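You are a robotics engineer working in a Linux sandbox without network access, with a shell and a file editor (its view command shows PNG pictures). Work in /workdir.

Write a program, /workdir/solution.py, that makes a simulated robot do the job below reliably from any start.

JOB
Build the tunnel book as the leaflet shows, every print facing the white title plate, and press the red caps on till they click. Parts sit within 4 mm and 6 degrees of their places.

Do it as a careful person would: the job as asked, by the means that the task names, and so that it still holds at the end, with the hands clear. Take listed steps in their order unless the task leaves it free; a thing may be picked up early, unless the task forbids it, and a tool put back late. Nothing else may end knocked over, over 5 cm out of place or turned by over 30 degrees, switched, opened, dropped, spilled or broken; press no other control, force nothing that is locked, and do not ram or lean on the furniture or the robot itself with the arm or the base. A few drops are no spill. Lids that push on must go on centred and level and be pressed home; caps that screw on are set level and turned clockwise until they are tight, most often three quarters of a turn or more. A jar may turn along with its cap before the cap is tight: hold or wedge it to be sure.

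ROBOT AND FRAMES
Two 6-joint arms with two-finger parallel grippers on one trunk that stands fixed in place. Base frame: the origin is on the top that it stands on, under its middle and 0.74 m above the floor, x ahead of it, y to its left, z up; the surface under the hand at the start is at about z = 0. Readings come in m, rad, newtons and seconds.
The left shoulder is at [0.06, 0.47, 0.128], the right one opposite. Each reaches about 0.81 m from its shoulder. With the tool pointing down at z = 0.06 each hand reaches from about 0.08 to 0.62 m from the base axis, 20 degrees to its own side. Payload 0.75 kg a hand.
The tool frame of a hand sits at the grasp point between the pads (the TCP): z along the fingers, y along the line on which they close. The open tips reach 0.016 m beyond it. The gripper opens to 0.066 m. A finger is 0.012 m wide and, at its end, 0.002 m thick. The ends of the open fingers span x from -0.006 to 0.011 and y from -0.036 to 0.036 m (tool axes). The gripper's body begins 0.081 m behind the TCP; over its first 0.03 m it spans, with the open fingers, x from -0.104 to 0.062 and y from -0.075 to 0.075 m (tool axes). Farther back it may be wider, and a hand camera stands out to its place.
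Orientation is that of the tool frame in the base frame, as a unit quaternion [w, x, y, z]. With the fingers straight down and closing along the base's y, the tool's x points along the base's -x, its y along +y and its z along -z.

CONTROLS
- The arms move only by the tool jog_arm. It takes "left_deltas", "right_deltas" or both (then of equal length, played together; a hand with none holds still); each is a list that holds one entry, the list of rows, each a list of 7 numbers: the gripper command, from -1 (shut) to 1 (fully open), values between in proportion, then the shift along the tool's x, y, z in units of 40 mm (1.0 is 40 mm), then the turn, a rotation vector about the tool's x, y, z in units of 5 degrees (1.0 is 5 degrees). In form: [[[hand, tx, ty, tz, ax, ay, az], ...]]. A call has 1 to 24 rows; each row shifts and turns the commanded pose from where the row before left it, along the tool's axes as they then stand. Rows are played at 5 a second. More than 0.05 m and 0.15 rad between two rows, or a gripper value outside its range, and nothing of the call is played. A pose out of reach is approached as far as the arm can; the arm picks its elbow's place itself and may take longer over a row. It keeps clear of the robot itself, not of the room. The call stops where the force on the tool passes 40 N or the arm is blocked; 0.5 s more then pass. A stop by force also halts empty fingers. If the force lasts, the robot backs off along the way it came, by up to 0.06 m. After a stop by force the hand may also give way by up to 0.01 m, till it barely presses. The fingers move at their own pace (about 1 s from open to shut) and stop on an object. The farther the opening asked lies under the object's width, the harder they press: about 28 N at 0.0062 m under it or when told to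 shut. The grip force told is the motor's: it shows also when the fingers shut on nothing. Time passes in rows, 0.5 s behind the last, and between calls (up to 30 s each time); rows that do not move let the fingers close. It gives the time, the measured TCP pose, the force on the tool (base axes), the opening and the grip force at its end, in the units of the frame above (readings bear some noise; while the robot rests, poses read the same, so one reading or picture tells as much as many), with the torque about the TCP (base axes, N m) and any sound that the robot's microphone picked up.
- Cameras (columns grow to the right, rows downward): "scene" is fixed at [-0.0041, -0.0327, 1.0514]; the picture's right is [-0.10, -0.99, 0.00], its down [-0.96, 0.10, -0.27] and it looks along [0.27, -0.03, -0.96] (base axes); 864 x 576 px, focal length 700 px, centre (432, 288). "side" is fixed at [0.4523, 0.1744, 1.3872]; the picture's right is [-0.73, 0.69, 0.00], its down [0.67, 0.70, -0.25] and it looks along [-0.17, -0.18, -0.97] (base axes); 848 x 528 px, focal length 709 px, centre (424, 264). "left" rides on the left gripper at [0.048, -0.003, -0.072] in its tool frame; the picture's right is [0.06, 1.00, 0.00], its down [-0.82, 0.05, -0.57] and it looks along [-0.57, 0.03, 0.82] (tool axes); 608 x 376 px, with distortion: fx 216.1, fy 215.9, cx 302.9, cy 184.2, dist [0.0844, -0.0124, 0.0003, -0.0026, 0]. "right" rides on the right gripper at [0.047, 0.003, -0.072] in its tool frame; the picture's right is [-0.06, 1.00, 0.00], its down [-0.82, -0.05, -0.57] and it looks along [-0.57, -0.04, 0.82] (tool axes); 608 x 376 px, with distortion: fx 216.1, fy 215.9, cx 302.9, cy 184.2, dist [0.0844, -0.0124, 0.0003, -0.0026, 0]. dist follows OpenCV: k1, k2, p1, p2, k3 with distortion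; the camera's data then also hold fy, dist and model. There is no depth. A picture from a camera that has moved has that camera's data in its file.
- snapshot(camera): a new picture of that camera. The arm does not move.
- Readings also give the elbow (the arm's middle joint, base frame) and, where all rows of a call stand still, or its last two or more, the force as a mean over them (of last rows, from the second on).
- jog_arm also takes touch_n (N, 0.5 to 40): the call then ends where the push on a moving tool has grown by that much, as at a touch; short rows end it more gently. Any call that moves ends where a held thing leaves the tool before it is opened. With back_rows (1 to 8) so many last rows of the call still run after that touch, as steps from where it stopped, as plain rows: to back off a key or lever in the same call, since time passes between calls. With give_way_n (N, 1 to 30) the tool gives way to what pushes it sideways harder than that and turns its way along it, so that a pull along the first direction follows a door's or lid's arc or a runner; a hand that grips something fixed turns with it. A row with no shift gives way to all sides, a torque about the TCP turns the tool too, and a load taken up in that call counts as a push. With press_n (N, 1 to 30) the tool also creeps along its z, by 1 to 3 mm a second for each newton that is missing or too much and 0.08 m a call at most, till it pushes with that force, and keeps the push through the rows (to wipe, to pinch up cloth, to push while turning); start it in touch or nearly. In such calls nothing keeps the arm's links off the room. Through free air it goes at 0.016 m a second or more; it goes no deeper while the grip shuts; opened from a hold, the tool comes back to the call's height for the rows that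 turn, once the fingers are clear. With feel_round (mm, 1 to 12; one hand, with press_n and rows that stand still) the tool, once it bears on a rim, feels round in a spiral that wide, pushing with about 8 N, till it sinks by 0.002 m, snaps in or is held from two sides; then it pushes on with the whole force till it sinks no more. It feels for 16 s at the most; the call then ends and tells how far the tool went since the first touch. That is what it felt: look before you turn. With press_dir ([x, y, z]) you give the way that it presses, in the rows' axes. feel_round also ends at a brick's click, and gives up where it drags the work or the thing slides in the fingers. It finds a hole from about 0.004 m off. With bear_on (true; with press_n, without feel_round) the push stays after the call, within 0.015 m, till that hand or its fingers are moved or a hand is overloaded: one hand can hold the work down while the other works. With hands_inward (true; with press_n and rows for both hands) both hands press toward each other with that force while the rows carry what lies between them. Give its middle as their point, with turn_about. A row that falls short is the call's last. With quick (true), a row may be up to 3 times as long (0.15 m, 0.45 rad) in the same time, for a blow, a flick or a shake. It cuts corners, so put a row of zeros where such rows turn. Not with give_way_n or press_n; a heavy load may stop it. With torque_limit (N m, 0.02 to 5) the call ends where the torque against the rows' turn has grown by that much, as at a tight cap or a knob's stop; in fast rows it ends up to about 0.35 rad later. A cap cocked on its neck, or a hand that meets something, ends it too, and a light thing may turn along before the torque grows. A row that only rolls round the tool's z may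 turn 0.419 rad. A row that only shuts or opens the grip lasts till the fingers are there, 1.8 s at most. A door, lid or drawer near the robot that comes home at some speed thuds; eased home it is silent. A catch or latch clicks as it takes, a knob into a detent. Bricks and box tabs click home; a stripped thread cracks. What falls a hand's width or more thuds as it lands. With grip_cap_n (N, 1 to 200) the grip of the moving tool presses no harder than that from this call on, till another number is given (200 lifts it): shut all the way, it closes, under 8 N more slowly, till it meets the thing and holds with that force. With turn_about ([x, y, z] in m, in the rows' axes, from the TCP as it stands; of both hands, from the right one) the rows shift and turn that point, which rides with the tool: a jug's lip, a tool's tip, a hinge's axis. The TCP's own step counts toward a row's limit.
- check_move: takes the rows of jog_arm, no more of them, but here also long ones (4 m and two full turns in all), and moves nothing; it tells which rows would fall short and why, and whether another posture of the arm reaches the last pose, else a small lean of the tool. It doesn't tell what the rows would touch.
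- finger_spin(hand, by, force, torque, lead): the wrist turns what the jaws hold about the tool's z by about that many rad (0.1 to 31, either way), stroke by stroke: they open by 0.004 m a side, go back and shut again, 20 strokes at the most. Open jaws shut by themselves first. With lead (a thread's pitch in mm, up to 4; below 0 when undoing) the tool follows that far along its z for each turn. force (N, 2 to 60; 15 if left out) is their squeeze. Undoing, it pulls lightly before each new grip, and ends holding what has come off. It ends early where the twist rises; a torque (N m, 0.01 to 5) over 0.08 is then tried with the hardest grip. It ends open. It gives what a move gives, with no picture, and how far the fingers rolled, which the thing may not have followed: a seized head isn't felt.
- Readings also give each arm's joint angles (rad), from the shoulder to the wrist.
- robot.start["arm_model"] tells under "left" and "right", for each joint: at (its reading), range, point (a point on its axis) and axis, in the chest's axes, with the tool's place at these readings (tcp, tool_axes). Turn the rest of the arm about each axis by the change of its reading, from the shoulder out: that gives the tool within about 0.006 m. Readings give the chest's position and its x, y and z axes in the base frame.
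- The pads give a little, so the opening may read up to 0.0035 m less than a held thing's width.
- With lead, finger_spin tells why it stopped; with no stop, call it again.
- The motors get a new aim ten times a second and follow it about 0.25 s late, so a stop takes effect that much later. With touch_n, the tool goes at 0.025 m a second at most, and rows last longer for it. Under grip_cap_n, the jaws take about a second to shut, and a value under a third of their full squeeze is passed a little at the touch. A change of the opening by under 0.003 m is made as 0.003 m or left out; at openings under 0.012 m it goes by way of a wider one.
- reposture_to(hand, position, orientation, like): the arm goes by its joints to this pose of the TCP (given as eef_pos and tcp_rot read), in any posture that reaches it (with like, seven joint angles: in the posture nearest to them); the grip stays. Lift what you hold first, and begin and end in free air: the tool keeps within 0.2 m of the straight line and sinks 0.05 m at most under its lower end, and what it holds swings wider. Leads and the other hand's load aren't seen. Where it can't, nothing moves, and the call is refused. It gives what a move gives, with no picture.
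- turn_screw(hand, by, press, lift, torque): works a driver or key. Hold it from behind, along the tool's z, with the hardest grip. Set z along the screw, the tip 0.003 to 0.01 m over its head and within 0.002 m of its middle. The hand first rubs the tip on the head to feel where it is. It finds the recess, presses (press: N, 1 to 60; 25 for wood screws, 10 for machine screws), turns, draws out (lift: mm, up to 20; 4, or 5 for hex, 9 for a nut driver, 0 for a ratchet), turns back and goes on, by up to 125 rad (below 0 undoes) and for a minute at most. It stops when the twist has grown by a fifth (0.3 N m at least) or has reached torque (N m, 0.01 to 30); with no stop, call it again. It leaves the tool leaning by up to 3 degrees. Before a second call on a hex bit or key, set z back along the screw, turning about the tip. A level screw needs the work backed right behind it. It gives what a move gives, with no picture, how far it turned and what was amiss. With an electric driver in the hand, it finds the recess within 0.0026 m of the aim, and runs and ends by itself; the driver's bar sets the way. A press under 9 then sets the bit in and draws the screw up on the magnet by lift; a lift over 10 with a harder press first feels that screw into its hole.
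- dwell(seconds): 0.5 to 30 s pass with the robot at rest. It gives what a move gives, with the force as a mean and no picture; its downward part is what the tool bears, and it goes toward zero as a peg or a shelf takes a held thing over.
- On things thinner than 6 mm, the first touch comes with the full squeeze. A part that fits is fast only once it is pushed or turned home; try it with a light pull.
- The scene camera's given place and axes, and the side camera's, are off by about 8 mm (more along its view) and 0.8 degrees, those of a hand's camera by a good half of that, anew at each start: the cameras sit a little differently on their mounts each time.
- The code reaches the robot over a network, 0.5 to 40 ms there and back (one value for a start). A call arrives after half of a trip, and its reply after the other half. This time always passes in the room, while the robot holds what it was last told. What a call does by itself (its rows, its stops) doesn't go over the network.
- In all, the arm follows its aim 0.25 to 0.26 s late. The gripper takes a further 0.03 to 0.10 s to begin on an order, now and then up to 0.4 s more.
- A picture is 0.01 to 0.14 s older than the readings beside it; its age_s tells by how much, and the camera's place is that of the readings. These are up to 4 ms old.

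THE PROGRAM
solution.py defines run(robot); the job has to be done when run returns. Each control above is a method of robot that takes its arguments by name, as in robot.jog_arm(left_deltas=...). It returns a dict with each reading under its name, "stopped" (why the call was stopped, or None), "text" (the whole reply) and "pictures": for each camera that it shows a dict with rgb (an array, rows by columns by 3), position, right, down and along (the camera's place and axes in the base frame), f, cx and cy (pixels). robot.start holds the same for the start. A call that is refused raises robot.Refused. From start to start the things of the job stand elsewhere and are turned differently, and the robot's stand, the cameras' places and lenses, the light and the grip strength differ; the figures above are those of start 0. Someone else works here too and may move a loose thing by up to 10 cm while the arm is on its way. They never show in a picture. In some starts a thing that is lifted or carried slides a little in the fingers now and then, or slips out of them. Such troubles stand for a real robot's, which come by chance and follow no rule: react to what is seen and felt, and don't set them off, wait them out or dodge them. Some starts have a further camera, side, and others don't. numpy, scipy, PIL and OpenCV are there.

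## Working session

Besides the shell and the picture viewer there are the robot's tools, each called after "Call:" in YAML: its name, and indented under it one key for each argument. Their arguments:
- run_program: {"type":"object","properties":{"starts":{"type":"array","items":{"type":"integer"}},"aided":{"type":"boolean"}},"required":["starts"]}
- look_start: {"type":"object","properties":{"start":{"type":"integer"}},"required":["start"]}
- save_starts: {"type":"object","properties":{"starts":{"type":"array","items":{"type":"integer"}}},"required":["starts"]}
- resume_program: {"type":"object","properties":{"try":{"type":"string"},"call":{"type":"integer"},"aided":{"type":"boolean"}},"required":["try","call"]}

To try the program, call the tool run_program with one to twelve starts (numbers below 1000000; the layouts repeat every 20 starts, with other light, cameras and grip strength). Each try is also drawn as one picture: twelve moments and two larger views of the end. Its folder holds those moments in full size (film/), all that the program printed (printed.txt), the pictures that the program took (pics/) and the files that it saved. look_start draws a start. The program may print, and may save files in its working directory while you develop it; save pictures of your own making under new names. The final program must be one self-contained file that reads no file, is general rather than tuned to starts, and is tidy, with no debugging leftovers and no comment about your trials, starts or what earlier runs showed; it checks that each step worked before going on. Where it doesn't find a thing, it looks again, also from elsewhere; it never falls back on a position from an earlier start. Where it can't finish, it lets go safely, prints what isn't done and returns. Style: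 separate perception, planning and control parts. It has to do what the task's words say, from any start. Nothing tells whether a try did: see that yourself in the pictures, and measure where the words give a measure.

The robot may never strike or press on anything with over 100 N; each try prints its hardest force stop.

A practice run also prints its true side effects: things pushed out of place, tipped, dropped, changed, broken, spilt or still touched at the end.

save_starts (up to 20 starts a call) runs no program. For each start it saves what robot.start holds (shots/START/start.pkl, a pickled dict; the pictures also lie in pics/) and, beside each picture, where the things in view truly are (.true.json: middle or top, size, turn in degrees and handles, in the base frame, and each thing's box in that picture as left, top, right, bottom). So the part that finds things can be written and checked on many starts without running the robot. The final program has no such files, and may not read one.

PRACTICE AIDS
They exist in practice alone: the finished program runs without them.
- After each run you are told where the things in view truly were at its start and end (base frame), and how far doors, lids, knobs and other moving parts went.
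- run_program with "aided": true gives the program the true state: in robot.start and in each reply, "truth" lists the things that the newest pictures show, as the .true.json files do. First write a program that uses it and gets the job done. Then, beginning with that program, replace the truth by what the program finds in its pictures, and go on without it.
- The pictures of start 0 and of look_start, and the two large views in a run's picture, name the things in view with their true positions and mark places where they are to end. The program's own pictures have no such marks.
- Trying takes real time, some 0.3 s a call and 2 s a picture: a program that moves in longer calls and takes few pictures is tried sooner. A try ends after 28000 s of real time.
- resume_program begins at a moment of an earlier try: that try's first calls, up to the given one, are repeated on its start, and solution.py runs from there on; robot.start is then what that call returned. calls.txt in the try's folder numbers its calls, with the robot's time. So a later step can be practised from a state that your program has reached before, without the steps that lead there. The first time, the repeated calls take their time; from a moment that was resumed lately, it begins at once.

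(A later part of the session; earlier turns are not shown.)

View /workdir/v/m0.png

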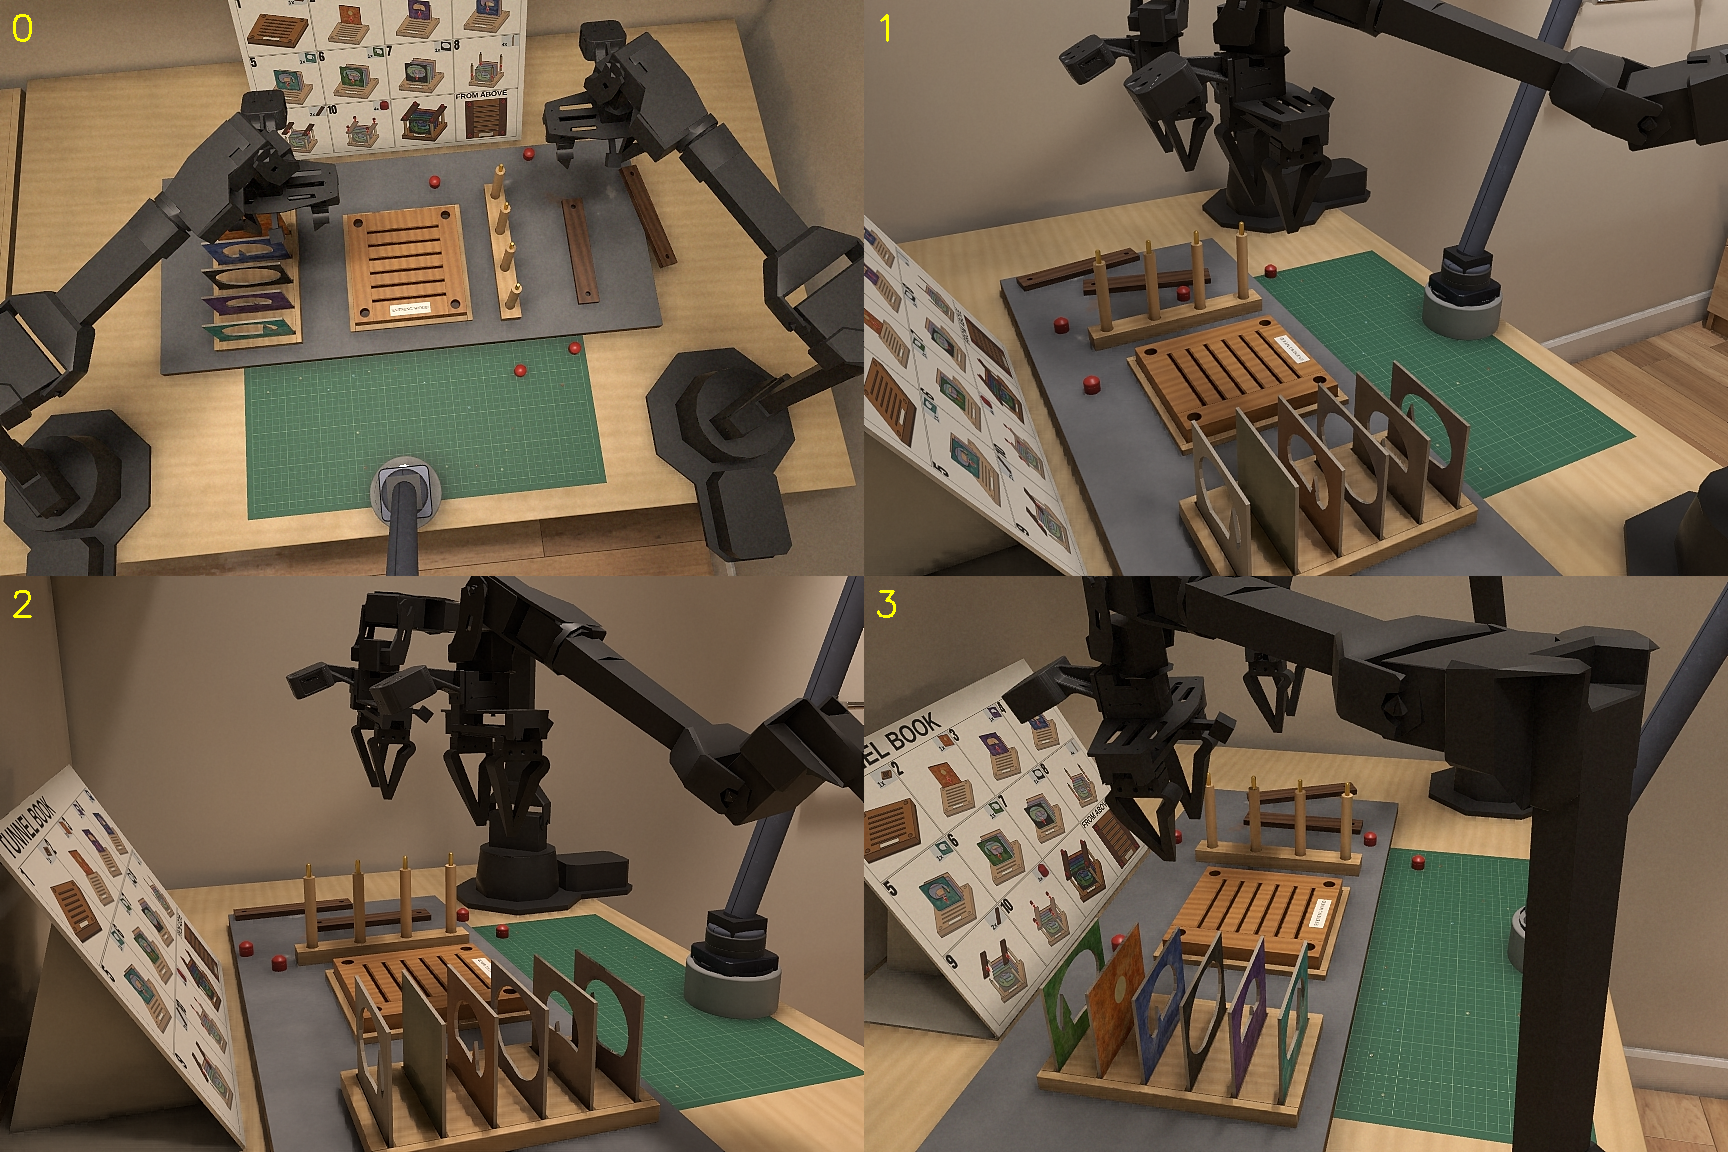

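View /workdir/v/m1.png

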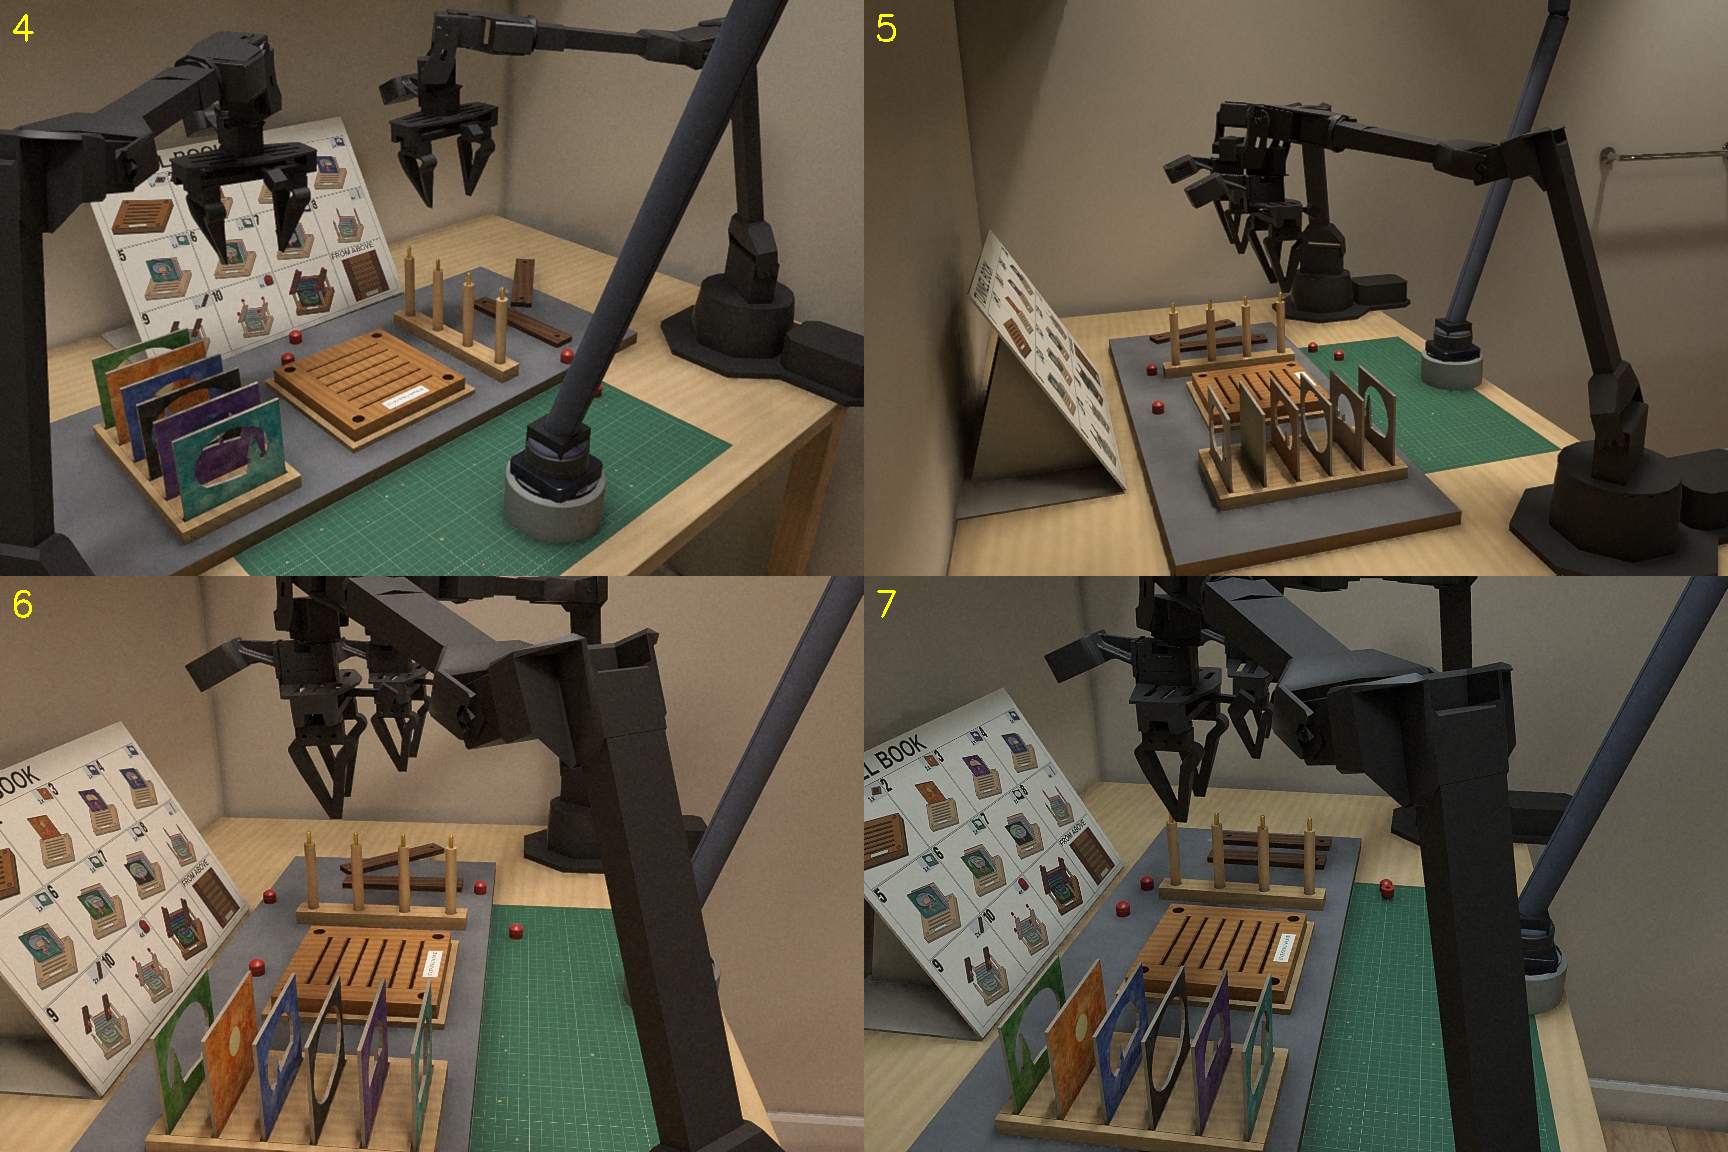

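```bash
cd /workdir; python3 -c "
import json,glob
for i in range(20):
    T={}
    for f in glob.glob(f'shots/{i}/pics/*.true.json'):
        for t in json.load(open(f))['things']:
            T[(t['name'],tuple(t['centre']))]=t
    print('--',i, len(T))
    cards=sorted([(k[1],k[0].split()[0],t['yaw']) for k,t in T.items() if 'card' in k[0]])
    print('  cards',[(c[1][:3],c[0][0],c[0][1],c[2]) for c in cards])
    print('  pil',sorted([k[1][:2] for k in T if 'pillar' in k[0]]))
    print('  rail',[(k[1],t['yaw'],t['tilt'],t['foot_top_z']) for k,t in T.items() if 'rail' in k[0]])
    print('  cap',[(k[1],t['tilt']) for k,t in T.items() if 'cap' in k[0]])
    print('  other',[t for k,t in T.items() if not any(w in k[0] for w in ['card','pillar','rail','cap'])])
"
```

```text
-- 0 16
  cards [('tea', 0.245, 0.2, -90.0), ('pur', 0.285, 0.2, -90.0), ('bla', 0.325, 0.2, -90.0), ('blu', 0.365, 0.2, -90.0), ('ora', 0.405, 0.2, -90.0), ('gre', 0.445, 0.2, -90.0)]
  pil [(0.255, -0.18), (0.315, -0.18), (0.375, -0.18), (0.435, -0.18)]
  rail [((0.335, -0.302, 0.023), -90.0, 0, [0.018, 0.027]), ((0.383, -0.419, 0.019), -74.0, 23, [0.0, 0.038])]
  cap [((0.185, -0.273, 0.009), 0), ((0.159, -0.186, 0.009), 0), ((0.506, -0.245, 0.027), 0), ((0.472, -0.088, 0.027), 0)]
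  other []
-- 1 16
  cards [('tea', 0.245, 0.25, -90.0), ('pur', 0.285, 0.25, -90.0), ('bla', 0.325, 0.25, -90.0), ('blu', 0.365, 0.25, -90.0), ('ora', 0.405, 0.25, -90.0), ('gre', 0.445, 0.25, -90.0)]
  pil [(0.255, -0.13), (0.315, -0.13), (0.375, -0.13), (0.435, -0.13)]
  rail [((0.345, -0.253, 0.023), -105.0, 0, [0.018, 0.027]), ((0.418, -0.335, 0.023), 98.0, 0, [0.018, 0.027])]
  cap [((0.166, -0.232, 0.009), 0), ((0.315, -0.192, 0.027), 0), ((0.479, -0.182, 0.027), 0), ((0.479, -0.038, 0.027), 0)]
  other []
-- 2 16
  cards [('tea', 0.245, 0.15, -90.0), ('pur', 0.285, 0.15, -90.0), ('bla', 0.325, 0.15, -90.0), ('blu', 0.365, 0.15, -90.0), ('ora', 0.405, 0.15, -90.0), ('gre', 0.445, 0.15, -90.0)]
  pil [(0.255, -0.23), (0.315, -0.23), (0.375, -0.23), (0.435, -0.23)]
  rail [((0.335, -0.352, 0.023), -90.0, 0, [0.018, 0.027]), ((0.431, -0.44, 0.023), 92.0, 0, [0.018, 0.027])]
  cap [((0.16, -0.287, 0.009), 0), ((0.206, -0.324, 0.027), 0), ((0.478, -0.213, 0.027), 0), ((0.512, -0.277, 0.027), 0)]
  other []
-- 3 16
  cards [('tea', 0.245, 0.25, -90.0), ('pur', 0.285, 0.25, -90.0), ('bla', 0.325, 0.25, -90.0), ('blu', 0.365, 0.25, -90.0), ('ora', 0.405, 0.25, -90.0), ('gre', 0.445, 0.25, -90.0)]
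  pil [(0.255, -0.13), (0.315, -0.13), (0.375, -0.13), (0.435, -0.13)]
  rail [((0.335, -0.252, 0.023), -90.0, 0, [0.018, 0.027]), ((0.357, -0.356, 0.023), -65.0, 0, [0.018, 0.027])]
  cap [((0.163, -0.188, 0.009), 0), ((0.232, -0.211, 0.027), 0), ((0.501, -0.167, 0.027), 0), ((0.474, 0.098, 0.027), 0)]
  other []
-- 4 16
  cards [('tea', 0.195, 0.25, -90.0), ('pur', 0.235, 0.25, -90.0), ('bla', 0.275, 0.25, -90.0), ('blu', 0.315, 0.25, -90.0), ('ora', 0.355, 0.25, -90.0), ('gre', 0.395, 0.25, -90.0)]
  pil [(0.205, -0.13), (0.265, -0.13), (0.325, -0.13), (0.385, -0.13)]
  rail [((0.285, -0.252, 0.023), -90.0, 0, [0.018, 0.027]), ((0.376, -0.359, 0.023), 41.0, 0, [0.018, 0.027])]
  cap [((0.168, -0.22, 0.027), 0), ((0.109, -0.206, 0.009), 0), ((0.405, 0.063, 0.027), 0), ((0.453, 0.021, 0.027), 0)]
  other []
-- 5 16
  cards [('tea', 0.245, 0.25, -90.0), ('pur', 0.285, 0.25, -90.0), ('bla', 0.325, 0.25, -90.0), ('blu', 0.365, 0.25, -90.0), ('ora', 0.405, 0.25, -90.0), ('gre', 0.445, 0.25, -90.0)]
  pil [(0.255, -0.13), (0.315, -0.13), (0.375, -0.13), (0.435, -0.13)]
  rail [((0.335, -0.252, 0.023), -90.0, 0, [0.018, 0.027]), ((0.367, -0.339, 0.023), -70.0, 0, [0.018, 0.027])]
  cap [((0.17, -0.212, 0.009), 0), ((0.14, -0.155, 0.009), 0), ((0.486, 0.015, 0.027), 0), ((0.473, -0.145, 0.027), 0)]
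  other []
-- 6 16
  cards [('tea', 0.245, 0.25, -90.0), ('pur', 0.285, 0.25, -90.0), ('bla', 0.325, 0.25, -90.0), ('blu', 0.365, 0.25, -90.0), ('ora', 0.405, 0.25, -90.0), ('gre', 0.445, 0.25, -90.0)]
  pil [(0.255, -0.13), (0.315, -0.13), (0.375, -0.13), (0.435, -0.13)]
  rail [((0.335, -0.252, 0.023), -90.0, 0, [0.018, 0.027]), ((0.364, -0.348, 0.023), -50.0, 0, [0.018, 0.027])]
  cap [((0.171, -0.14, 0.009), 0), ((0.223, -0.238, 0.027), 0), ((0.465, 0.017, 0.027), 0), ((0.511, -0.181, 0.027), 0)]
  other []
-- 7 16
  cards [('tea', 0.245, 0.25, -90.0), ('pur', 0.285, 0.25, -90.0), ('bla', 0.325, 0.25, -90.0), ('blu', 0.365, 0.25, -90.0), ('ora', 0.405, 0.25, -90.0), ('gre', 0.445, 0.25, -90.0)]
  pil [(0.255, -0.13), (0.315, -0.13), (0.375, -0.13), (0.435, -0.13)]
  rail [((0.335, -0.252, 0.023), -90.0, 0, [0.018, 0.027]), ((0.335, -0.318, 0.023), -90.0, 0, [0.018, 0.027])]
  cap [((0.159, -0.22, 0.009), 0), ((0.156, -0.198, 0.009), 180), ((0.481, -0.144, 0.027), 0), ((0.488, -0.069, 0.027), 0)]
  other []
-- 8 16
  cards [('tea', 0.245, 0.25, -90.0), ('pur', 0.285, 0.25, -90.0), ('bla', 0.325, 0.25, -90.0), ('blu', 0.365, 0.25, -90.0), ('ora', 0.405, 0.25, -90.0), ('gre', 0.445, 0.25, -90.0)]
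  pil [(0.255, -0.13), (0.315, -0.13), (0.375, -0.13), (0.435, -0.13)]
  rail [((0.335, -0.252, 0.023), -90.0, 0, [0.018, 0.027]), ((0.335, -0.318, 0.023), -90.0, 0, [0.018, 0.027])]
  cap [((0.32, -0.209, 0.027), 0), ((0.177, -0.208, 0.009), 0), ((0.515, -0.133, 0.027), 0), ((0.496, -0.034, 0.027), 0)]
  other []
-- 9 16
  cards [('tea', 0.245, 0.25, -90.0), ('pur', 0.285, 0.25, -90.0), ('bla', 0.325, 0.25, -90.0), ('blu', 0.365, 0.25, -90.0), ('ora', 0.405, 0.25, -90.0), ('gre', 0.445, 0.25, -90.0)]
  pil [(0.255, -0.13), (0.315, -0.13), (0.375, -0.13), (0.435, -0.13)]
  rail [((0.466, -0.247, 0.023), 84.0, 0, [0.018, 0.027]), ((0.427, -0.341, 0.023), -104.0, 0, [0.018, 0.027])]
  cap [((0.161, -0.171, 0.009), 0), ((0.255, -0.236, 0.027), 0), ((0.497, -0.171, 0.027), 0), ((0.502, -0.086, 0.027), 0)]
  other []
-- 10 16
  cards [('tea', 0.195, 0.2, -90.0), ('pur', 0.235, 0.2, -90.0), ('bla', 0.275, 0.2, -90.0), ('blu', 0.315, 0.2, -90.0), ('ora', 0.355, 0.2, -90.0), ('gre', 0.395, 0.2, -90.0)]
  pil [(0.205, -0.18), (0.265, -0.18), (0.325, -0.18), (0.385, -0.18)]
  rail [((0.356, -0.301, 0.023), 105.0, 0, [0.018, 0.027]), ((0.285, -0.368, 0.023), -90.0, 0, [0.018, 0.027])]
  cap [((0.177, -0.289, 0.027), 0), ((0.117, -0.235, 0.009), 0), ((0.431, -0.064, 0.027), 0), ((0.442, -0.014, 0.027), 0)]
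  other []
-- 11 16
  cards [('tea', 0.245, 0.25, -90.0), ('pur', 0.285, 0.25, -90.0), ('bla', 0.325, 0.25, -90.0), ('blu', 0.365, 0.25, -90.0), ('ora', 0.405, 0.25, -90.0), ('gre', 0.445, 0.25, -90.0)]
  pil [(0.255, -0.13), (0.315, -0.13), (0.375, -0.13), (0.435, -0.13)]
  rail [((0.335, -0.252, 0.023), -90.0, 0, [0.018, 0.027]), ((0.403, -0.349, 0.023), -104.0, 0, [0.018, 0.027])]
  cap [((0.185, -0.156, 0.009), 0), ((0.177, -0.198, 0.009), 0), ((0.375, -0.192, 0.027), 0), ((0.494, -0.121, 0.027), 0)]
  other []
-- 12 16
  cards [('tea', 0.245, 0.25, -90.0), ('pur', 0.285, 0.25, -90.0), ('bla', 0.325, 0.25, -90.0), ('blu', 0.365, 0.25, -90.0), ('ora', 0.405, 0.25, -90.0), ('gre', 0.445, 0.25, -90.0)]
  pil [(0.255, -0.13), (0.315, -0.13), (0.375, -0.13), (0.435, -0.13)]
  rail [((0.335, -0.252, 0.023), -90.0, 0, [0.018, 0.027]), ((0.403, -0.364, 0.021), 102.0, 35, [0.0, 0.042])]
  cap [((0.357, -0.212, 0.027), 0), ((0.156, -0.204, 0.009), 90), ((0.47, -0.123, 0.027), 0), ((0.505, -0.192, 0.027), 0)]
  other []
-- 13 16
  cards [('tea', 0.245, 0.25, -90.0), ('pur', 0.285, 0.25, -90.0), ('bla', 0.325, 0.25, -90.0), ('blu', 0.365, 0.25, -90.0), ('ora', 0.405, 0.25, -90.0), ('gre', 0.445, 0.25, -90.0)]
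  pil [(0.255, -0.13), (0.315, -0.13), (0.375, -0.13), (0.435, -0.13)]
  rail [((0.335, -0.252, 0.023), -90.0, 0, [0.018, 0.027]), ((0.373, -0.358, 0.023), 121.0, 0, [0.018, 0.027])]
  cap [((0.175, -0.208, 0.009), 0), ((0.171, -0.154, 0.009), 0), ((0.492, -0.086, 0.027), 0), ((0.435, -0.192, 0.027), 0)]
  other []
-- 14 16
  cards [('tea', 0.195, 0.25, -90.0), ('pur', 0.235, 0.25, -90.0), ('bla', 0.275, 0.25, -90.0), ('blu', 0.315, 0.25, -90.0), ('ora', 0.355, 0.25, -90.0), ('gre', 0.395, 0.25, -90.0)]
  pil [(0.205, -0.13), (0.265, -0.13), (0.325, -0.13), (0.385, -0.13)]
  rail [((0.387, -0.226, 0.023), -93.0, 0, [0.018, 0.027]), ((0.288, -0.37, 0.02), -43.0, 13, [0.0, 0.041])]
  cap [((0.223, -0.222, 0.027), 0), ((0.103, -0.151, 0.009), 0), ((0.468, -0.108, 0.027), 0), ((0.415, -0.087, 0.027), 0)]
  other []
-- 15 16
  cards [('tea', 0.245, 0.15, -90.0), ('pur', 0.285, 0.15, -90.0), ('bla', 0.325, 0.15, -90.0), ('blu', 0.365, 0.15, -90.0), ('ora', 0.405, 0.15, -90.0), ('gre', 0.445, 0.15, -90.0)]
  pil [(0.255, -0.23), (0.315, -0.23), (0.375, -0.23), (0.435, -0.23)]
  rail [((0.335, -0.352, 0.023), -90.0, 0, [0.018, 0.027]), ((0.335, -0.418, 0.023), -90.0, 0, [0.018, 0.027])]
  cap [((0.245, -0.304, 0.027), 0), ((0.174, -0.26, 0.009), 0), ((0.509, -0.219, 0.027), 0), ((0.477, -0.297, 0.027), 0)]
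  other []
-- 16 16
  cards [('tea', 0.195, 0.25, -90.0), ('pur', 0.235, 0.25, -90.0), ('bla', 0.275, 0.25, -90.0), ('blu', 0.315, 0.25, -90.0), ('ora', 0.355, 0.25, -90.0), ('gre', 0.395, 0.25, -90.0)]
  pil [(0.205, -0.13), (0.265, -0.13), (0.325, -0.13), (0.385, -0.13)]
  rail [((0.285, -0.252, 0.023), -90.0, 0, [0.018, 0.027]), ((0.285, -0.318, 0.023), -90.0, 0, [0.018, 0.027])]
  cap [((0.185, -0.21, 0.027), 0), ((0.145, -0.217, 0.009), 0), ((0.325, -0.192, 0.027), 0), ((0.413, 0.012, 0.027), 0)]
  other []
-- 17 16
  cards [('tea', 0.245, 0.25, -90.0), ('pur', 0.285, 0.25, -90.0), ('bla', 0.325, 0.25, -90.0), ('blu', 0.365, 0.25, -90.0), ('ora', 0.405, 0.25, -90.0), ('gre', 0.445, 0.25, -90.0)]
  pil [(0.255, -0.13), (0.315, -0.13), (0.375, -0.13), (0.435, -0.13)]
  rail [((0.468, -0.301, 0.023), 173.0, 0, [0.018, 0.027]), ((0.33, -0.368, 0.021), -40.0, 13, [0.0, 0.042])]
  cap [((0.151, -0.224, 0.009), 87), ((0.187, -0.182, 0.009), 0), ((0.509, -0.187, 0.027), 0), ((0.504, -0.151, 0.027), 0)]
  other []
-- 18 16
  cards [('tea', 0.245, 0.25, -90.0), ('pur', 0.285, 0.25, -90.0), ('bla', 0.325, 0.25, -90.0), ('blu', 0.365, 0.25, -90.0), ('ora', 0.405, 0.25, -90.0), ('gre', 0.445, 0.25, -90.0)]
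  pil [(0.255, -0.13), (0.315, -0.13), (0.375, -0.13), (0.435, -0.13)]
  rail [((0.335, -0.252, 0.023), -90.0, 0, [0.018, 0.027]), ((0.4, -0.347, 0.023), -54.0, 0, [0.018, 0.027])]
  cap [((0.19, -0.155, 0.009), 0), ((0.15, -0.206, 0.009), 90), ((0.485, -0.164, 0.027), 0), ((0.496, -0.094, 0.027), 0)]
  other []
-- 19 16
  cards [('tea', 0.245, 0.2, -90.0), ('pur', 0.285, 0.2, -90.0), ('bla', 0.325, 0.2, -90.0), ('blu', 0.365, 0.2, -90.0), ('ora', 0.405, 0.2, -90.0), ('gre', 0.445, 0.2, -90.0)]
  pil [(0.255, -0.18), (0.315, -0.18), (0.375, -0.18), (0.435, -0.18)]
  rail [((0.358, -0.305, 0.023), -81.0, 0, [0.018, 0.027]), ((0.417, -0.408, 0.023), -91.0, 0, [0.018, 0.027])]
  cap [((0.174, -0.283, 0.009), 0), ((0.173, -0.199, 0.009), 0), ((0.518, -0.081, 0.027), 0), ((0.492, -0.014, 0.027), 0)]
  other []
```

Call:
look_start:
  start: 4

```text
time: 0.0
left_eef_pos: [0.3265, 0.1377, 0.2345]
left_tcp_rot: [-0.004, 0.0, 1.0, 0.006]
left_ft_force: [-0.5, 0.2, 1.0]
left_torque: [0.05, 0.02, -0.05]
left_opening: 0.0659
left_grip_force: 0.1
left_joint angles: [0.895, 0.244, 0.0, 1.227, 0.002, 1.684, 0.894]
left_elbow: [0.1409, 0.3681, 0.4048]
right_eef_pos: [0.3233, -0.1457, 0.2345]
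right_tcp_rot: [-0.005, -0.001, 1.0, -0.005]
right_ft_force: [-0.4, -0.4, -0.6]
right_torque: [0.01, -0.05, -0.01]
right_opening: 0.0659
right_grip_force: 0.1
right_joint angles: [0.888, 0.213, 0.0, 1.272, 0.002, 1.67, 0.885]
right_elbow: [0.1369, -0.3759, 0.409]
chest position: [0.0001, 0.0001, 0.1282]
chest axes: [[1.0, 0.0004, 0.0], [-0.0004, 1.0, 0.0], [0.0, 0.0, 1.0]]
pictures: runs/002_start4/pics/000_scene.png, runs/002_start4/pics/000_right.png, runs/002_start4/pics/000_left.png, runs/002_start4/pics/000_side.png
```

View /workdir/v/m2.png

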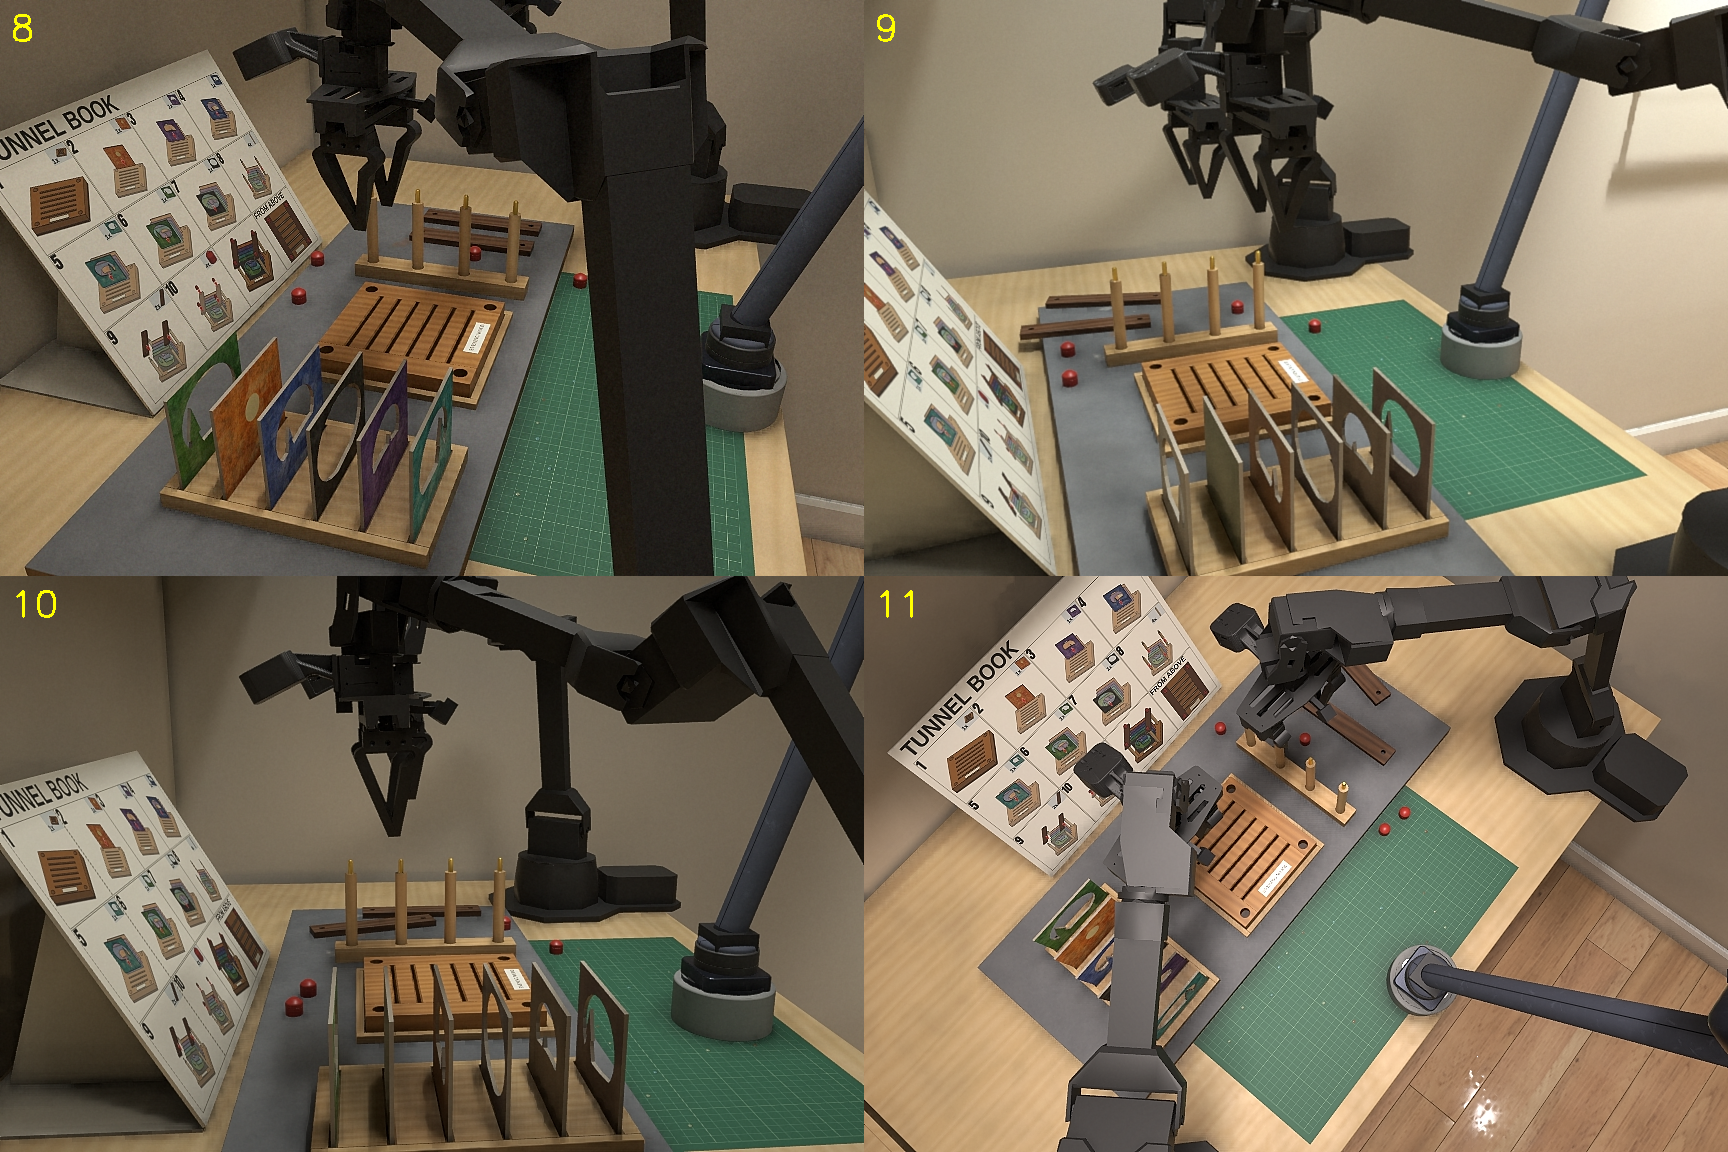

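```bash
cd /workdir; python3 -c "
import pickle, cv2, numpy as np
for i in range(20):
    s=pickle.load(open(f'shots/{i}/start.pkl','rb'))
    p=s['pictures'].get('side')
    print(i, p['rgb'].shape, p['position'], p['along'], p['f'], [ (c, s['pictures'][c]['f'], s['pictures'][c]['cx'], s['pictures'][c]['cy'], s['pictures'][c]['rgb'].shape) for c in ['left','right']])
s=pickle.load(open(f'shots/3/start.pkl','rb'))
im=s['pictures']['scene']['rgb'][:,:,::-1]
cv2.imwrite('v/a.png',cv2.resize(im[70:470,0:300],None,fx=3,fy=3,interpolation=cv2.INTER_CUBIC))
"
```

```text
0 (528, 848, 3) [0.4523 0.1744 1.3872] [-0.1707 -0.1797 -0.9688] 708.6 [('left', 216.1, 302.9, 184.2, (376, 608, 3)), ('right', 216.1, 302.9, 184.2, (376, 608, 3))]
1 (528, 848, 3) [0.0775 0.1499 1.0672] [ 0.1336 -0.1786 -0.9748] 623.2 [('left', 216.1, 302.9, 184.2, (376, 608, 3)), ('right', 216.1, 302.9, 184.2, (376, 608, 3))]
2 (528, 848, 3) [0.0974 0.1023 1.0687] [ 0.1216 -0.2154 -0.9689] 651.3 [('left', 216.1, 302.9, 184.2, (376, 608, 3)), ('right', 216.1, 302.9, 184.2, (376, 608, 3))]
3 (528, 848, 3) [-0.1405 -0.38    1.3312] [ 0.3064  0.2582 -0.9162] 725.3 [('left', 216.1, 302.9, 184.2, (376, 608, 3)), ('right', 216.1, 302.9, 184.2, (376, 608, 3))]
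4 (528, 848, 3) [ 0.2843 -0.0206  1.4508] [-0.059  -0.0336 -0.9977] 725.3 [('left', 216.1, 302.9, 184.2, (376, 608, 3)), ('right', 216.1, 302.9, 184.2, (376, 608, 3))]
5 (528, 848, 3) [0.1285 0.1505 1.0478] [ 0.0855 -0.161  -0.9832] 620.4 [('left', 216.1, 302.9, 184.2, (376, 608, 3)), ('right', 216.1, 302.9, 184.2, (376, 608, 3))]
6 (528, 848, 3) [0.0813 0.0638 1.063 ] [ 0.1894 -0.0444 -0.9809] 617.1 [('left', 216.1, 302.9, 184.2, (376, 608, 3)), ('right', 216.1, 302.9, 184.2, (376, 608, 3))]
7 (528, 848, 3) [-0.025   0.3312  1.315 ] [ 0.1904 -0.2931 -0.9369] 725.3 [('left', 216.1, 302.9, 184.2, (376, 608, 3)), ('right', 216.1, 302.9, 184.2, (376, 608, 3))]
8 (528, 848, 3) [0.3203 0.2963 0.9511] [-0.0516 -0.3118 -0.9487] 574.9 [('left', 216.1, 302.9, 184.2, (376, 608, 3)), ('right', 216.1, 302.9, 184.2, (376, 608, 3))]
9 (528, 848, 3) [-0.0309  0.2125  1.0328] [ 0.2812 -0.2564 -0.9247] 662.3 [('left', 216.1, 302.9, 184.2, (376, 608, 3)), ('right', 216.1, 302.9, 184.2, (376, 608, 3))]
10 (528, 848, 3) [0.0871 0.2242 0.9711] [ 0.1195 -0.3061 -0.9445] 606.3 [('left', 216.1, 302.9, 184.2, (376, 608, 3)), ('right', 216.1, 302.9, 184.2, (376, 608, 3))]
11 (528, 848, 3) [ 0.0418 -0.3772  1.3791] [ 0.1962  0.2797 -0.9398] 725.3 [('left', 216.1, 302.9, 184.2, (376, 608, 3)), ('right', 216.1, 302.9, 184.2, (376, 608, 3))]
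12 (528, 848, 3) [-0.9963  2.2451  0.8389] [ 0.4897 -0.8362 -0.247 ] 725.3 [('left', 216.1, 302.9, 184.2, (376, 608, 3)), ('right', 216.1, 302.9, 184.2, (376, 608, 3))]
13 (528, 848, 3) [-0.0546  0.3736  0.926 ] [ 0.3121 -0.4469 -0.8383] 680.5 [('left', 216.1, 302.9, 184.2, (376, 608, 3)), ('right', 216.1, 302.9, 184.2, (376, 608, 3))]
14 (528, 848, 3) [0.0321 0.178  0.9955] [ 0.1758 -0.2017 -0.9635] 584.2 [('left', 216.1, 302.9, 184.2, (376, 608, 3)), ('right', 216.1, 302.9, 184.2, (376, 608, 3))]
15 (528, 848, 3) [0.0461 0.0296 0.9811] [ 0.2334 -0.1629 -0.9586] 581.5 [('left', 216.1, 302.9, 184.2, (376, 608, 3)), ('right', 216.1, 302.9, 184.2, (376, 608, 3))]
16 (528, 848, 3) [0.0213 0.0117 1.0184] [ 0.2093  0.0043 -0.9778] 619.1 [('left', 216.1, 302.9, 184.2, (376, 608, 3)), ('right', 216.1, 302.9, 184.2, (376, 608, 3))]
17 (528, 848, 3) [0.4095 0.2373 1.3733] [-0.1132 -0.1956 -0.9741] 716.2 [('left', 216.1, 302.9, 184.2, (376, 608, 3)), ('right', 216.1, 302.9, 184.2, (376, 608, 3))]
18 (528, 848, 3) [0.1021 0.0665 1.0775] [ 0.1887 -0.0614 -0.9801] 667.9 [('left', 216.1, 302.9, 184.2, (376, 608, 3)), ('right', 216.1, 302.9, 184.2, (376, 608, 3))]
19 (528, 848, 3) [-0.073   0.0602  1.0328] [ 0.3513 -0.1615 -0.9222] 705.2 [('left', 216.1, 302.9, 184.2, (376, 608, 3)), ('right', 216.1, 302.9, 184.2, (376, 608, 3))]
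```

View /workdir/v/a.png

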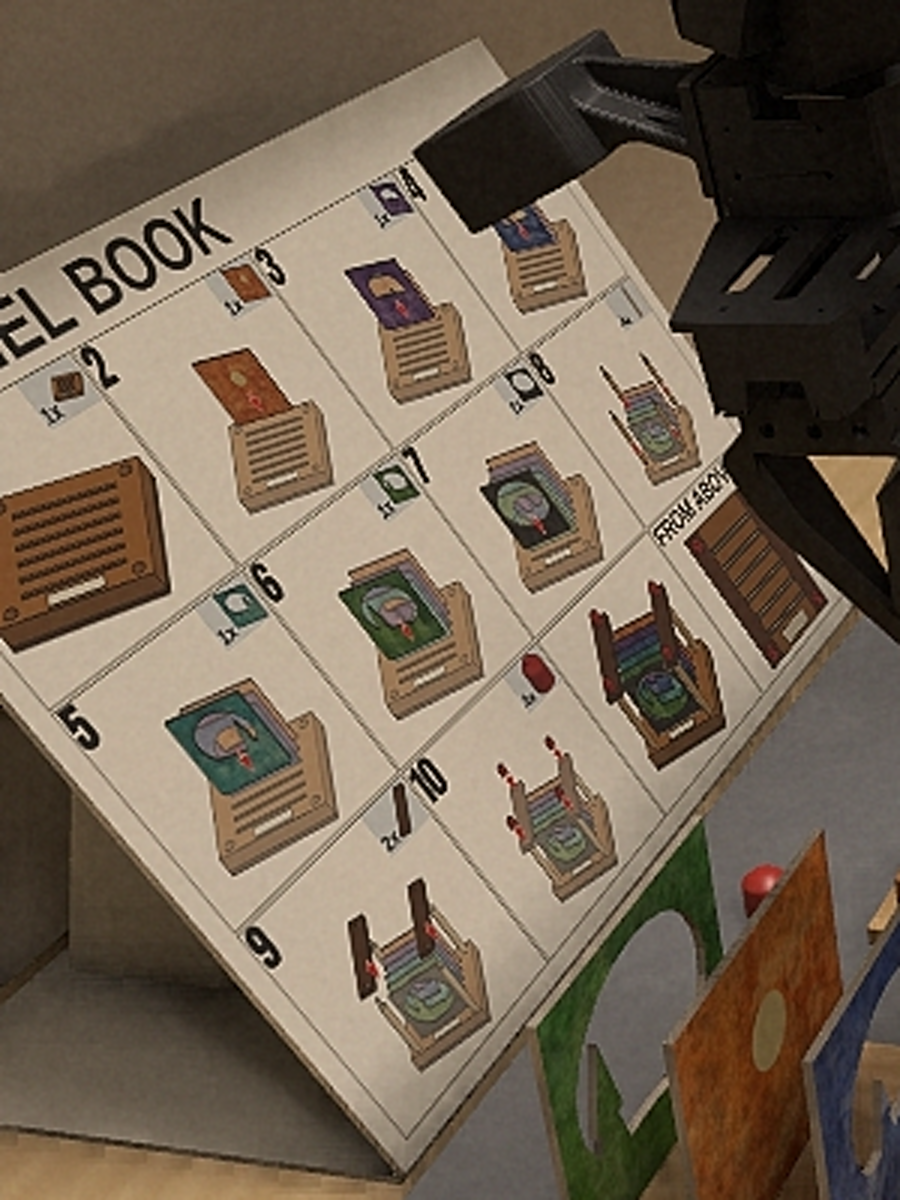

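```bash
mkdir -p /workdir/dev; cd /workdir; cat > dev/lib0.py <<'EOF'
import numpy as np, pickle, cv2, time
from scipy.spatial.transform import Rotation as Rot

def quat_R(q): return Rot.from_quat([q[1],q[2],q[3],q[0]]).as_matrix()
DOWN=np.diag([-1.,1.,-1.])
def Rz(d): return Rot.from_euler('z',d,degrees=True).as_matrix()
def Ry(d): return Rot.from_euler('y',d,degrees=True).as_matrix()
def Rx(d): return Rot.from_euler('x',d,degrees=True).as_matrix()

class Bot:
    def __init__(s,robot):
        s.r=robot; s.last=robot.start; s.log=[]; s.n=0
        s.cmd={h:(np.array(s.last[h+'_eef_pos']),quat_R(s.last[h+'_tcp_rot'])) for h in ('left','right')}
        s.grip={'left':1.0,'right':1.0}
    def call(s,name,tag='',**kw):
        t=time.time()
        out=getattr(s.r,name)(**kw)
        s.log.append(dict(name=name,kw=kw,out=out,tag=tag,cmd=dict(s.cmd),dt=time.time()-t))
        if 'left_eef_pos' in out: s.last=out
        return out
    def pose(s,h): return np.array(s.last[h+'_eef_pos']),quat_R(s.last[h+'_tcp_rot'])
    def rows(s,h,p,R,step=0.03,turn=0.12,g=None):
        p0,R0=s.cmd[h]; p=np.array(p,float)
        rv=Rot.from_matrix(R0.T@R).as_rotvec()
        n=int(max(1,np.ceil(np.linalg.norm(p-p0)/step),np.ceil(np.linalg.norm(rv)/turn)))
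        if g is not None: s.grip[h]=g
        rows=[];Rc=R0
        for i in range(n):
            rows.append([s.grip[h],*(Rc.T@(p-p0)/n/0.04),*(rv/n/np.radians(5))])
            Rc=Rc@Rot.from_rotvec(rv/n).as_matrix()
        s.cmd[h]=(p,R)
        return [[float(v) for v in r] for r in rows]
    def move(s,h,p,R,hold=1,step=0.03,turn=0.12,g=None,tag='',**kw):
        rows=s.rows(h,p,R,step,turn,g)+[[s.grip[h],0,0,0,0,0,0]]*hold
        for i in range(0,len(rows),24):
            out=s.call('jog_arm',tag,**{h+'_deltas':[rows[i:i+24]]},**kw)
        pm,Rm=s.pose(h)
        print(tag,h,'t',out['time'],'err mm',np.round((pm-s.cmd[h][0])*1e3,1),'deg',np.round(np.degrees(Rot.from_matrix(Rm@s.cmd[h][1].T).as_rotvec()),2),'F',out[h+'_ft_force'],'open',out[h+'_opening'],out[h+'_grip_force'],'stop',out['stopped'],list(out['pictures']))
        return out
    def snap(s,c,tag=''):
        return s.call('snapshot',tag,camera=c)
    def save(s):
        pickle.dump(dict(start=s.r.start,log=s.log),open('log.pkl','wb'))
EOF
cat dev/lib0.py > solution.py; cat >> solution.py <<'EOF'
def run(robot):
    b=Bot(robot)
    try:
        print([m for m in dir(robot) if not m.startswith('_')])
        o=b.move('left',[0.25,0.3,0.28],DOWN); print(o['text'])
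        o=b.move('left',[0.25,0.3,0.28],DOWN)
        o=b.snap('left'); print(o['text'], list(o))
        o=b.snap('scene')
        for p,R in [([0.36,-0.0,0.22],DOWN),([0.36,0.0,0.12],DOWN),([0.33,0.0,0.08],DOWN),([0.34,0.0,0.12],Rz(90)@DOWN),([0.34,0.03,0.07],Rz(90)@DOWN),([0.34,0.0,0.2],Rz(45)@DOWN),([0.34,-0.18,0.2],Rz(0)@DOWN),([0.34,-0.18,0.18],Rz(90)@DOWN),([0.34,-0.3,0.2],Rz(0)@DOWN),([0.34,-0.32,0.08],Rz(0)@DOWN),([0.19,-0.24,0.07],Rz(0)@DOWN),([0.3,-0.1,0.28],Rz(0)@DOWN),([0.4,0.,0.28],Ry(-60)@DOWN)]:
            o=b.move('right',p,R)
            b.snap('right')
        print(o['text'])
        b.snap('scene')
    finally:
        b.save()
EOF
```

```text
(no output)
```

Call:
run_program:
  starts: [0]
  aided: true

```text
start 0: the program ran to its end; ended at 34 s after 31 calls; force stops 0; side effects: none; picture: runs/003_start0/film.png
truly, at the start (base frame, m): black scene card middle [0.325, 0.2, 0.071], turned -90.0 degrees; green scene card middle [0.445, 0.2, 0.071], turned -90.0 degrees; teal scene card middle [0.245, 0.2, 0.071], turned -90.0 degrees; blue scene card middle [0.365, 0.2, 0.071], turned -90.0 degrees; purple scene card middle [0.285, 0.2, 0.071], turned -90.0 degrees; orange scene card middle [0.405, 0.2, 0.071], turned -90.0 degrees; pillar middle [0.255, -0.18, 0.08], turned 90.0 degrees; pillar middle [0.315, -0.18, 0.08], turned 90.0 degrees; pillar middle [0.375, -0.18, 0.08], turned 90.0 degrees; pillar middle [0.435, -0.18, 0.08], turned 90.0 degrees; top rail middle [0.335, -0.302, 0.023], turned -90.0 degrees; top rail middle [0.383, -0.419, 0.019], turned -74.0 degrees; red end cap middle [0.185, -0.273, 0.009], turned 177.0 degrees; red end cap middle [0.159, -0.186, 0.009], turned 9.0 degrees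; red end cap middle [0.506, -0.245, 0.027], turned 35.0 degrees; red end cap middle [0.472, -0.088, 0.027], turned 53.0 degrees
truly, at the end (base frame, m): black scene card middle [0.325, 0.2, 0.071], turned -90.0 degrees; green scene card middle [0.445, 0.2, 0.071], turned -90.0 degrees; teal scene card middle [0.245, 0.2, 0.071], turned -90.0 degrees; blue scene card middle [0.365, 0.2, 0.071], turned -90.0 degrees; purple scene card middle [0.285, 0.2, 0.071], turned -90.0 degrees; orange scene card middle [0.405, 0.2, 0.071], turned -90.0 degrees; pillar middle [0.255, -0.18, 0.08], turned 90.0 degrees; pillar middle [0.315, -0.18, 0.08], turned 90.0 degrees; pillar middle [0.375, -0.18, 0.08], turned 90.0 degrees; pillar middle [0.435, -0.18, 0.08], turned 90.0 degrees; top rail middle [0.335, -0.302, 0.023], turned -90.0 degrees; top rail middle [0.383, -0.419, 0.019], turned -74.0 degrees; red end cap middle [0.185, -0.273, 0.009], turned 177.0 degrees; red end cap middle [0.159, -0.186, 0.009], turned 9.0 degrees; red end cap middle [0.506, -0.245, 0.027], turned 35.0 degrees; red end cap middle [0.472, -0.088, 0.027], turned 53.0 degrees
001, -0.0001, 0.128]
chest axes: [[1.0, 0.0, 0.0], [0.0, 1.0, 0.0], [0.0, 0.0, 1.0]]
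 left t 3.4 err mm [ 1.2 -1.8 -1.2] deg [-0.11  0.23 -0.11] F [6.8, -7.6, 5.0] open 0.0659 0.0 stop None []
taken ['stopped', 'text', 'taken', 'truth', 'pictures']
 right t 5.9 err mm [  4.7 -39.6   3.7] deg [-0.46 -0.23  0.23] F [-7.3, -10.0, -2.8] open 0.0659 0.1 stop None []
 right t 7.5 err mm [  4.2 -39.4 -15.4] deg [-2.06  0.92  0.34] F [14.4, 20.3, 2.5] open 0.0659 0.0 stop None []
 right t 8.6 err mm [  4.9 -40.1 -13.7] deg [-1.95  0.8   0.11] F [12.7, 18.4, -1.2] open 0.0659 0.1 stop None []
 right t 12.2 err mm [  3.4 -39.4 -13.3] deg [-2.03  0.57 -0.16] F [1.0, 1.7, -3.6] open 0.0659 0.1 stop None []
 right t 13.3 err mm [  5.  -40.6   4.1] deg [-0.73 -0.24  0.16] F [-9.0, -16.9, -1.9] open 0.0659 0.0 stop None []
 right t 15.4 err mm [  4.1 -35.3 -17.7] deg [-2.2   0.82  0.43] F [0.3, 0.8, -8.0] open 0.0659 0.0 stop None []
 right t 17.6 err mm [  5.3 -36.1  -5.1] deg [-1.15  0.8   0.34] F [10.6, 11.4, 3.5] open 0.0659 0.1 stop None []
 right t 21.1 err mm [  4.5 -37.2  -2.9] deg [-0.81  0.65 -0.16] F [10.2, 9.8, 3.4] open 0.0659 0.0 stop None []
 right t 24.6 err mm [  7.1 -36.8  -0.8] deg [0.   0.46 0.46] F [9.4, 5.0, 0.4] open 0.0659 0.0 stop None []
 right t 26.3 err mm [  4.3 -38.3   9.8] deg [ 0.46 -0.46  0.23] F [1.6, 1.5, 6.2] open 0.0659 0.0 stop None []
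 right t 28.2 err mm [  5.5 -39.    1.1] deg [-0.8   0.   -0.23] F [7.2, 8.5, -1.0] open 0.0659 0.1 stop None []
 right t 31.0 err mm [  1.1 -40.1   3.9] deg [-0.23 -0.46 -0.23] F [-10.4, -12.1, -10.8] open 0.0659 0.0 stop None []
 right t 33.5 err mm [  3.2 -40.8   7.2] deg [ 0.33 -0.41 -0.34] F [0.0, 1.6, 4.7] open 0.0659 0.1 stop None []
time: 33.5
left_eef_pos: [0.2511, 0.2983, 0.2788]
left_tcp_rot: [-0.002, 0.001, 1.0, -0.001]
left_ft_force: [6.9, -7.7, 6.4]
left_torque: [0.0, -0.05, 0.03]
left_opening: 0.0659
left_grip_force: 0.1
left_joint angles: [0.73, -0.323, 0.0, 1.737, 0.003, 1.73, 0.728]
left_elbow: [0.0308, 0.496, 0.4309]
right_eef_pos: [0.4032, -0.0408, 0.2872]
right_tcp_rot: [0.503, 0.004, 0.864, 0.001]
right_ft_force: [0.0, 1.6, 4.7]
right_torque: [-0.17, 0.16, -0.31]
right_opening: 0.0659
right_grip_force: 0.1
right_joint angles: [1.196, 0.363, 0.0, 1.213, -1.023, 1.246, 1.389]
right_elbow: [0.1199, -0.3191, 0.3869]
right joints allow a turn about the tool's z of: [1.571, -4.363]
chest position: [-0.0001, -0.0001, 0.128]
chest axes: [[1.0, 0.0, 0.0], [0.0, 1.0, 0.0], [0.0, 0.0, 1.0]]
```

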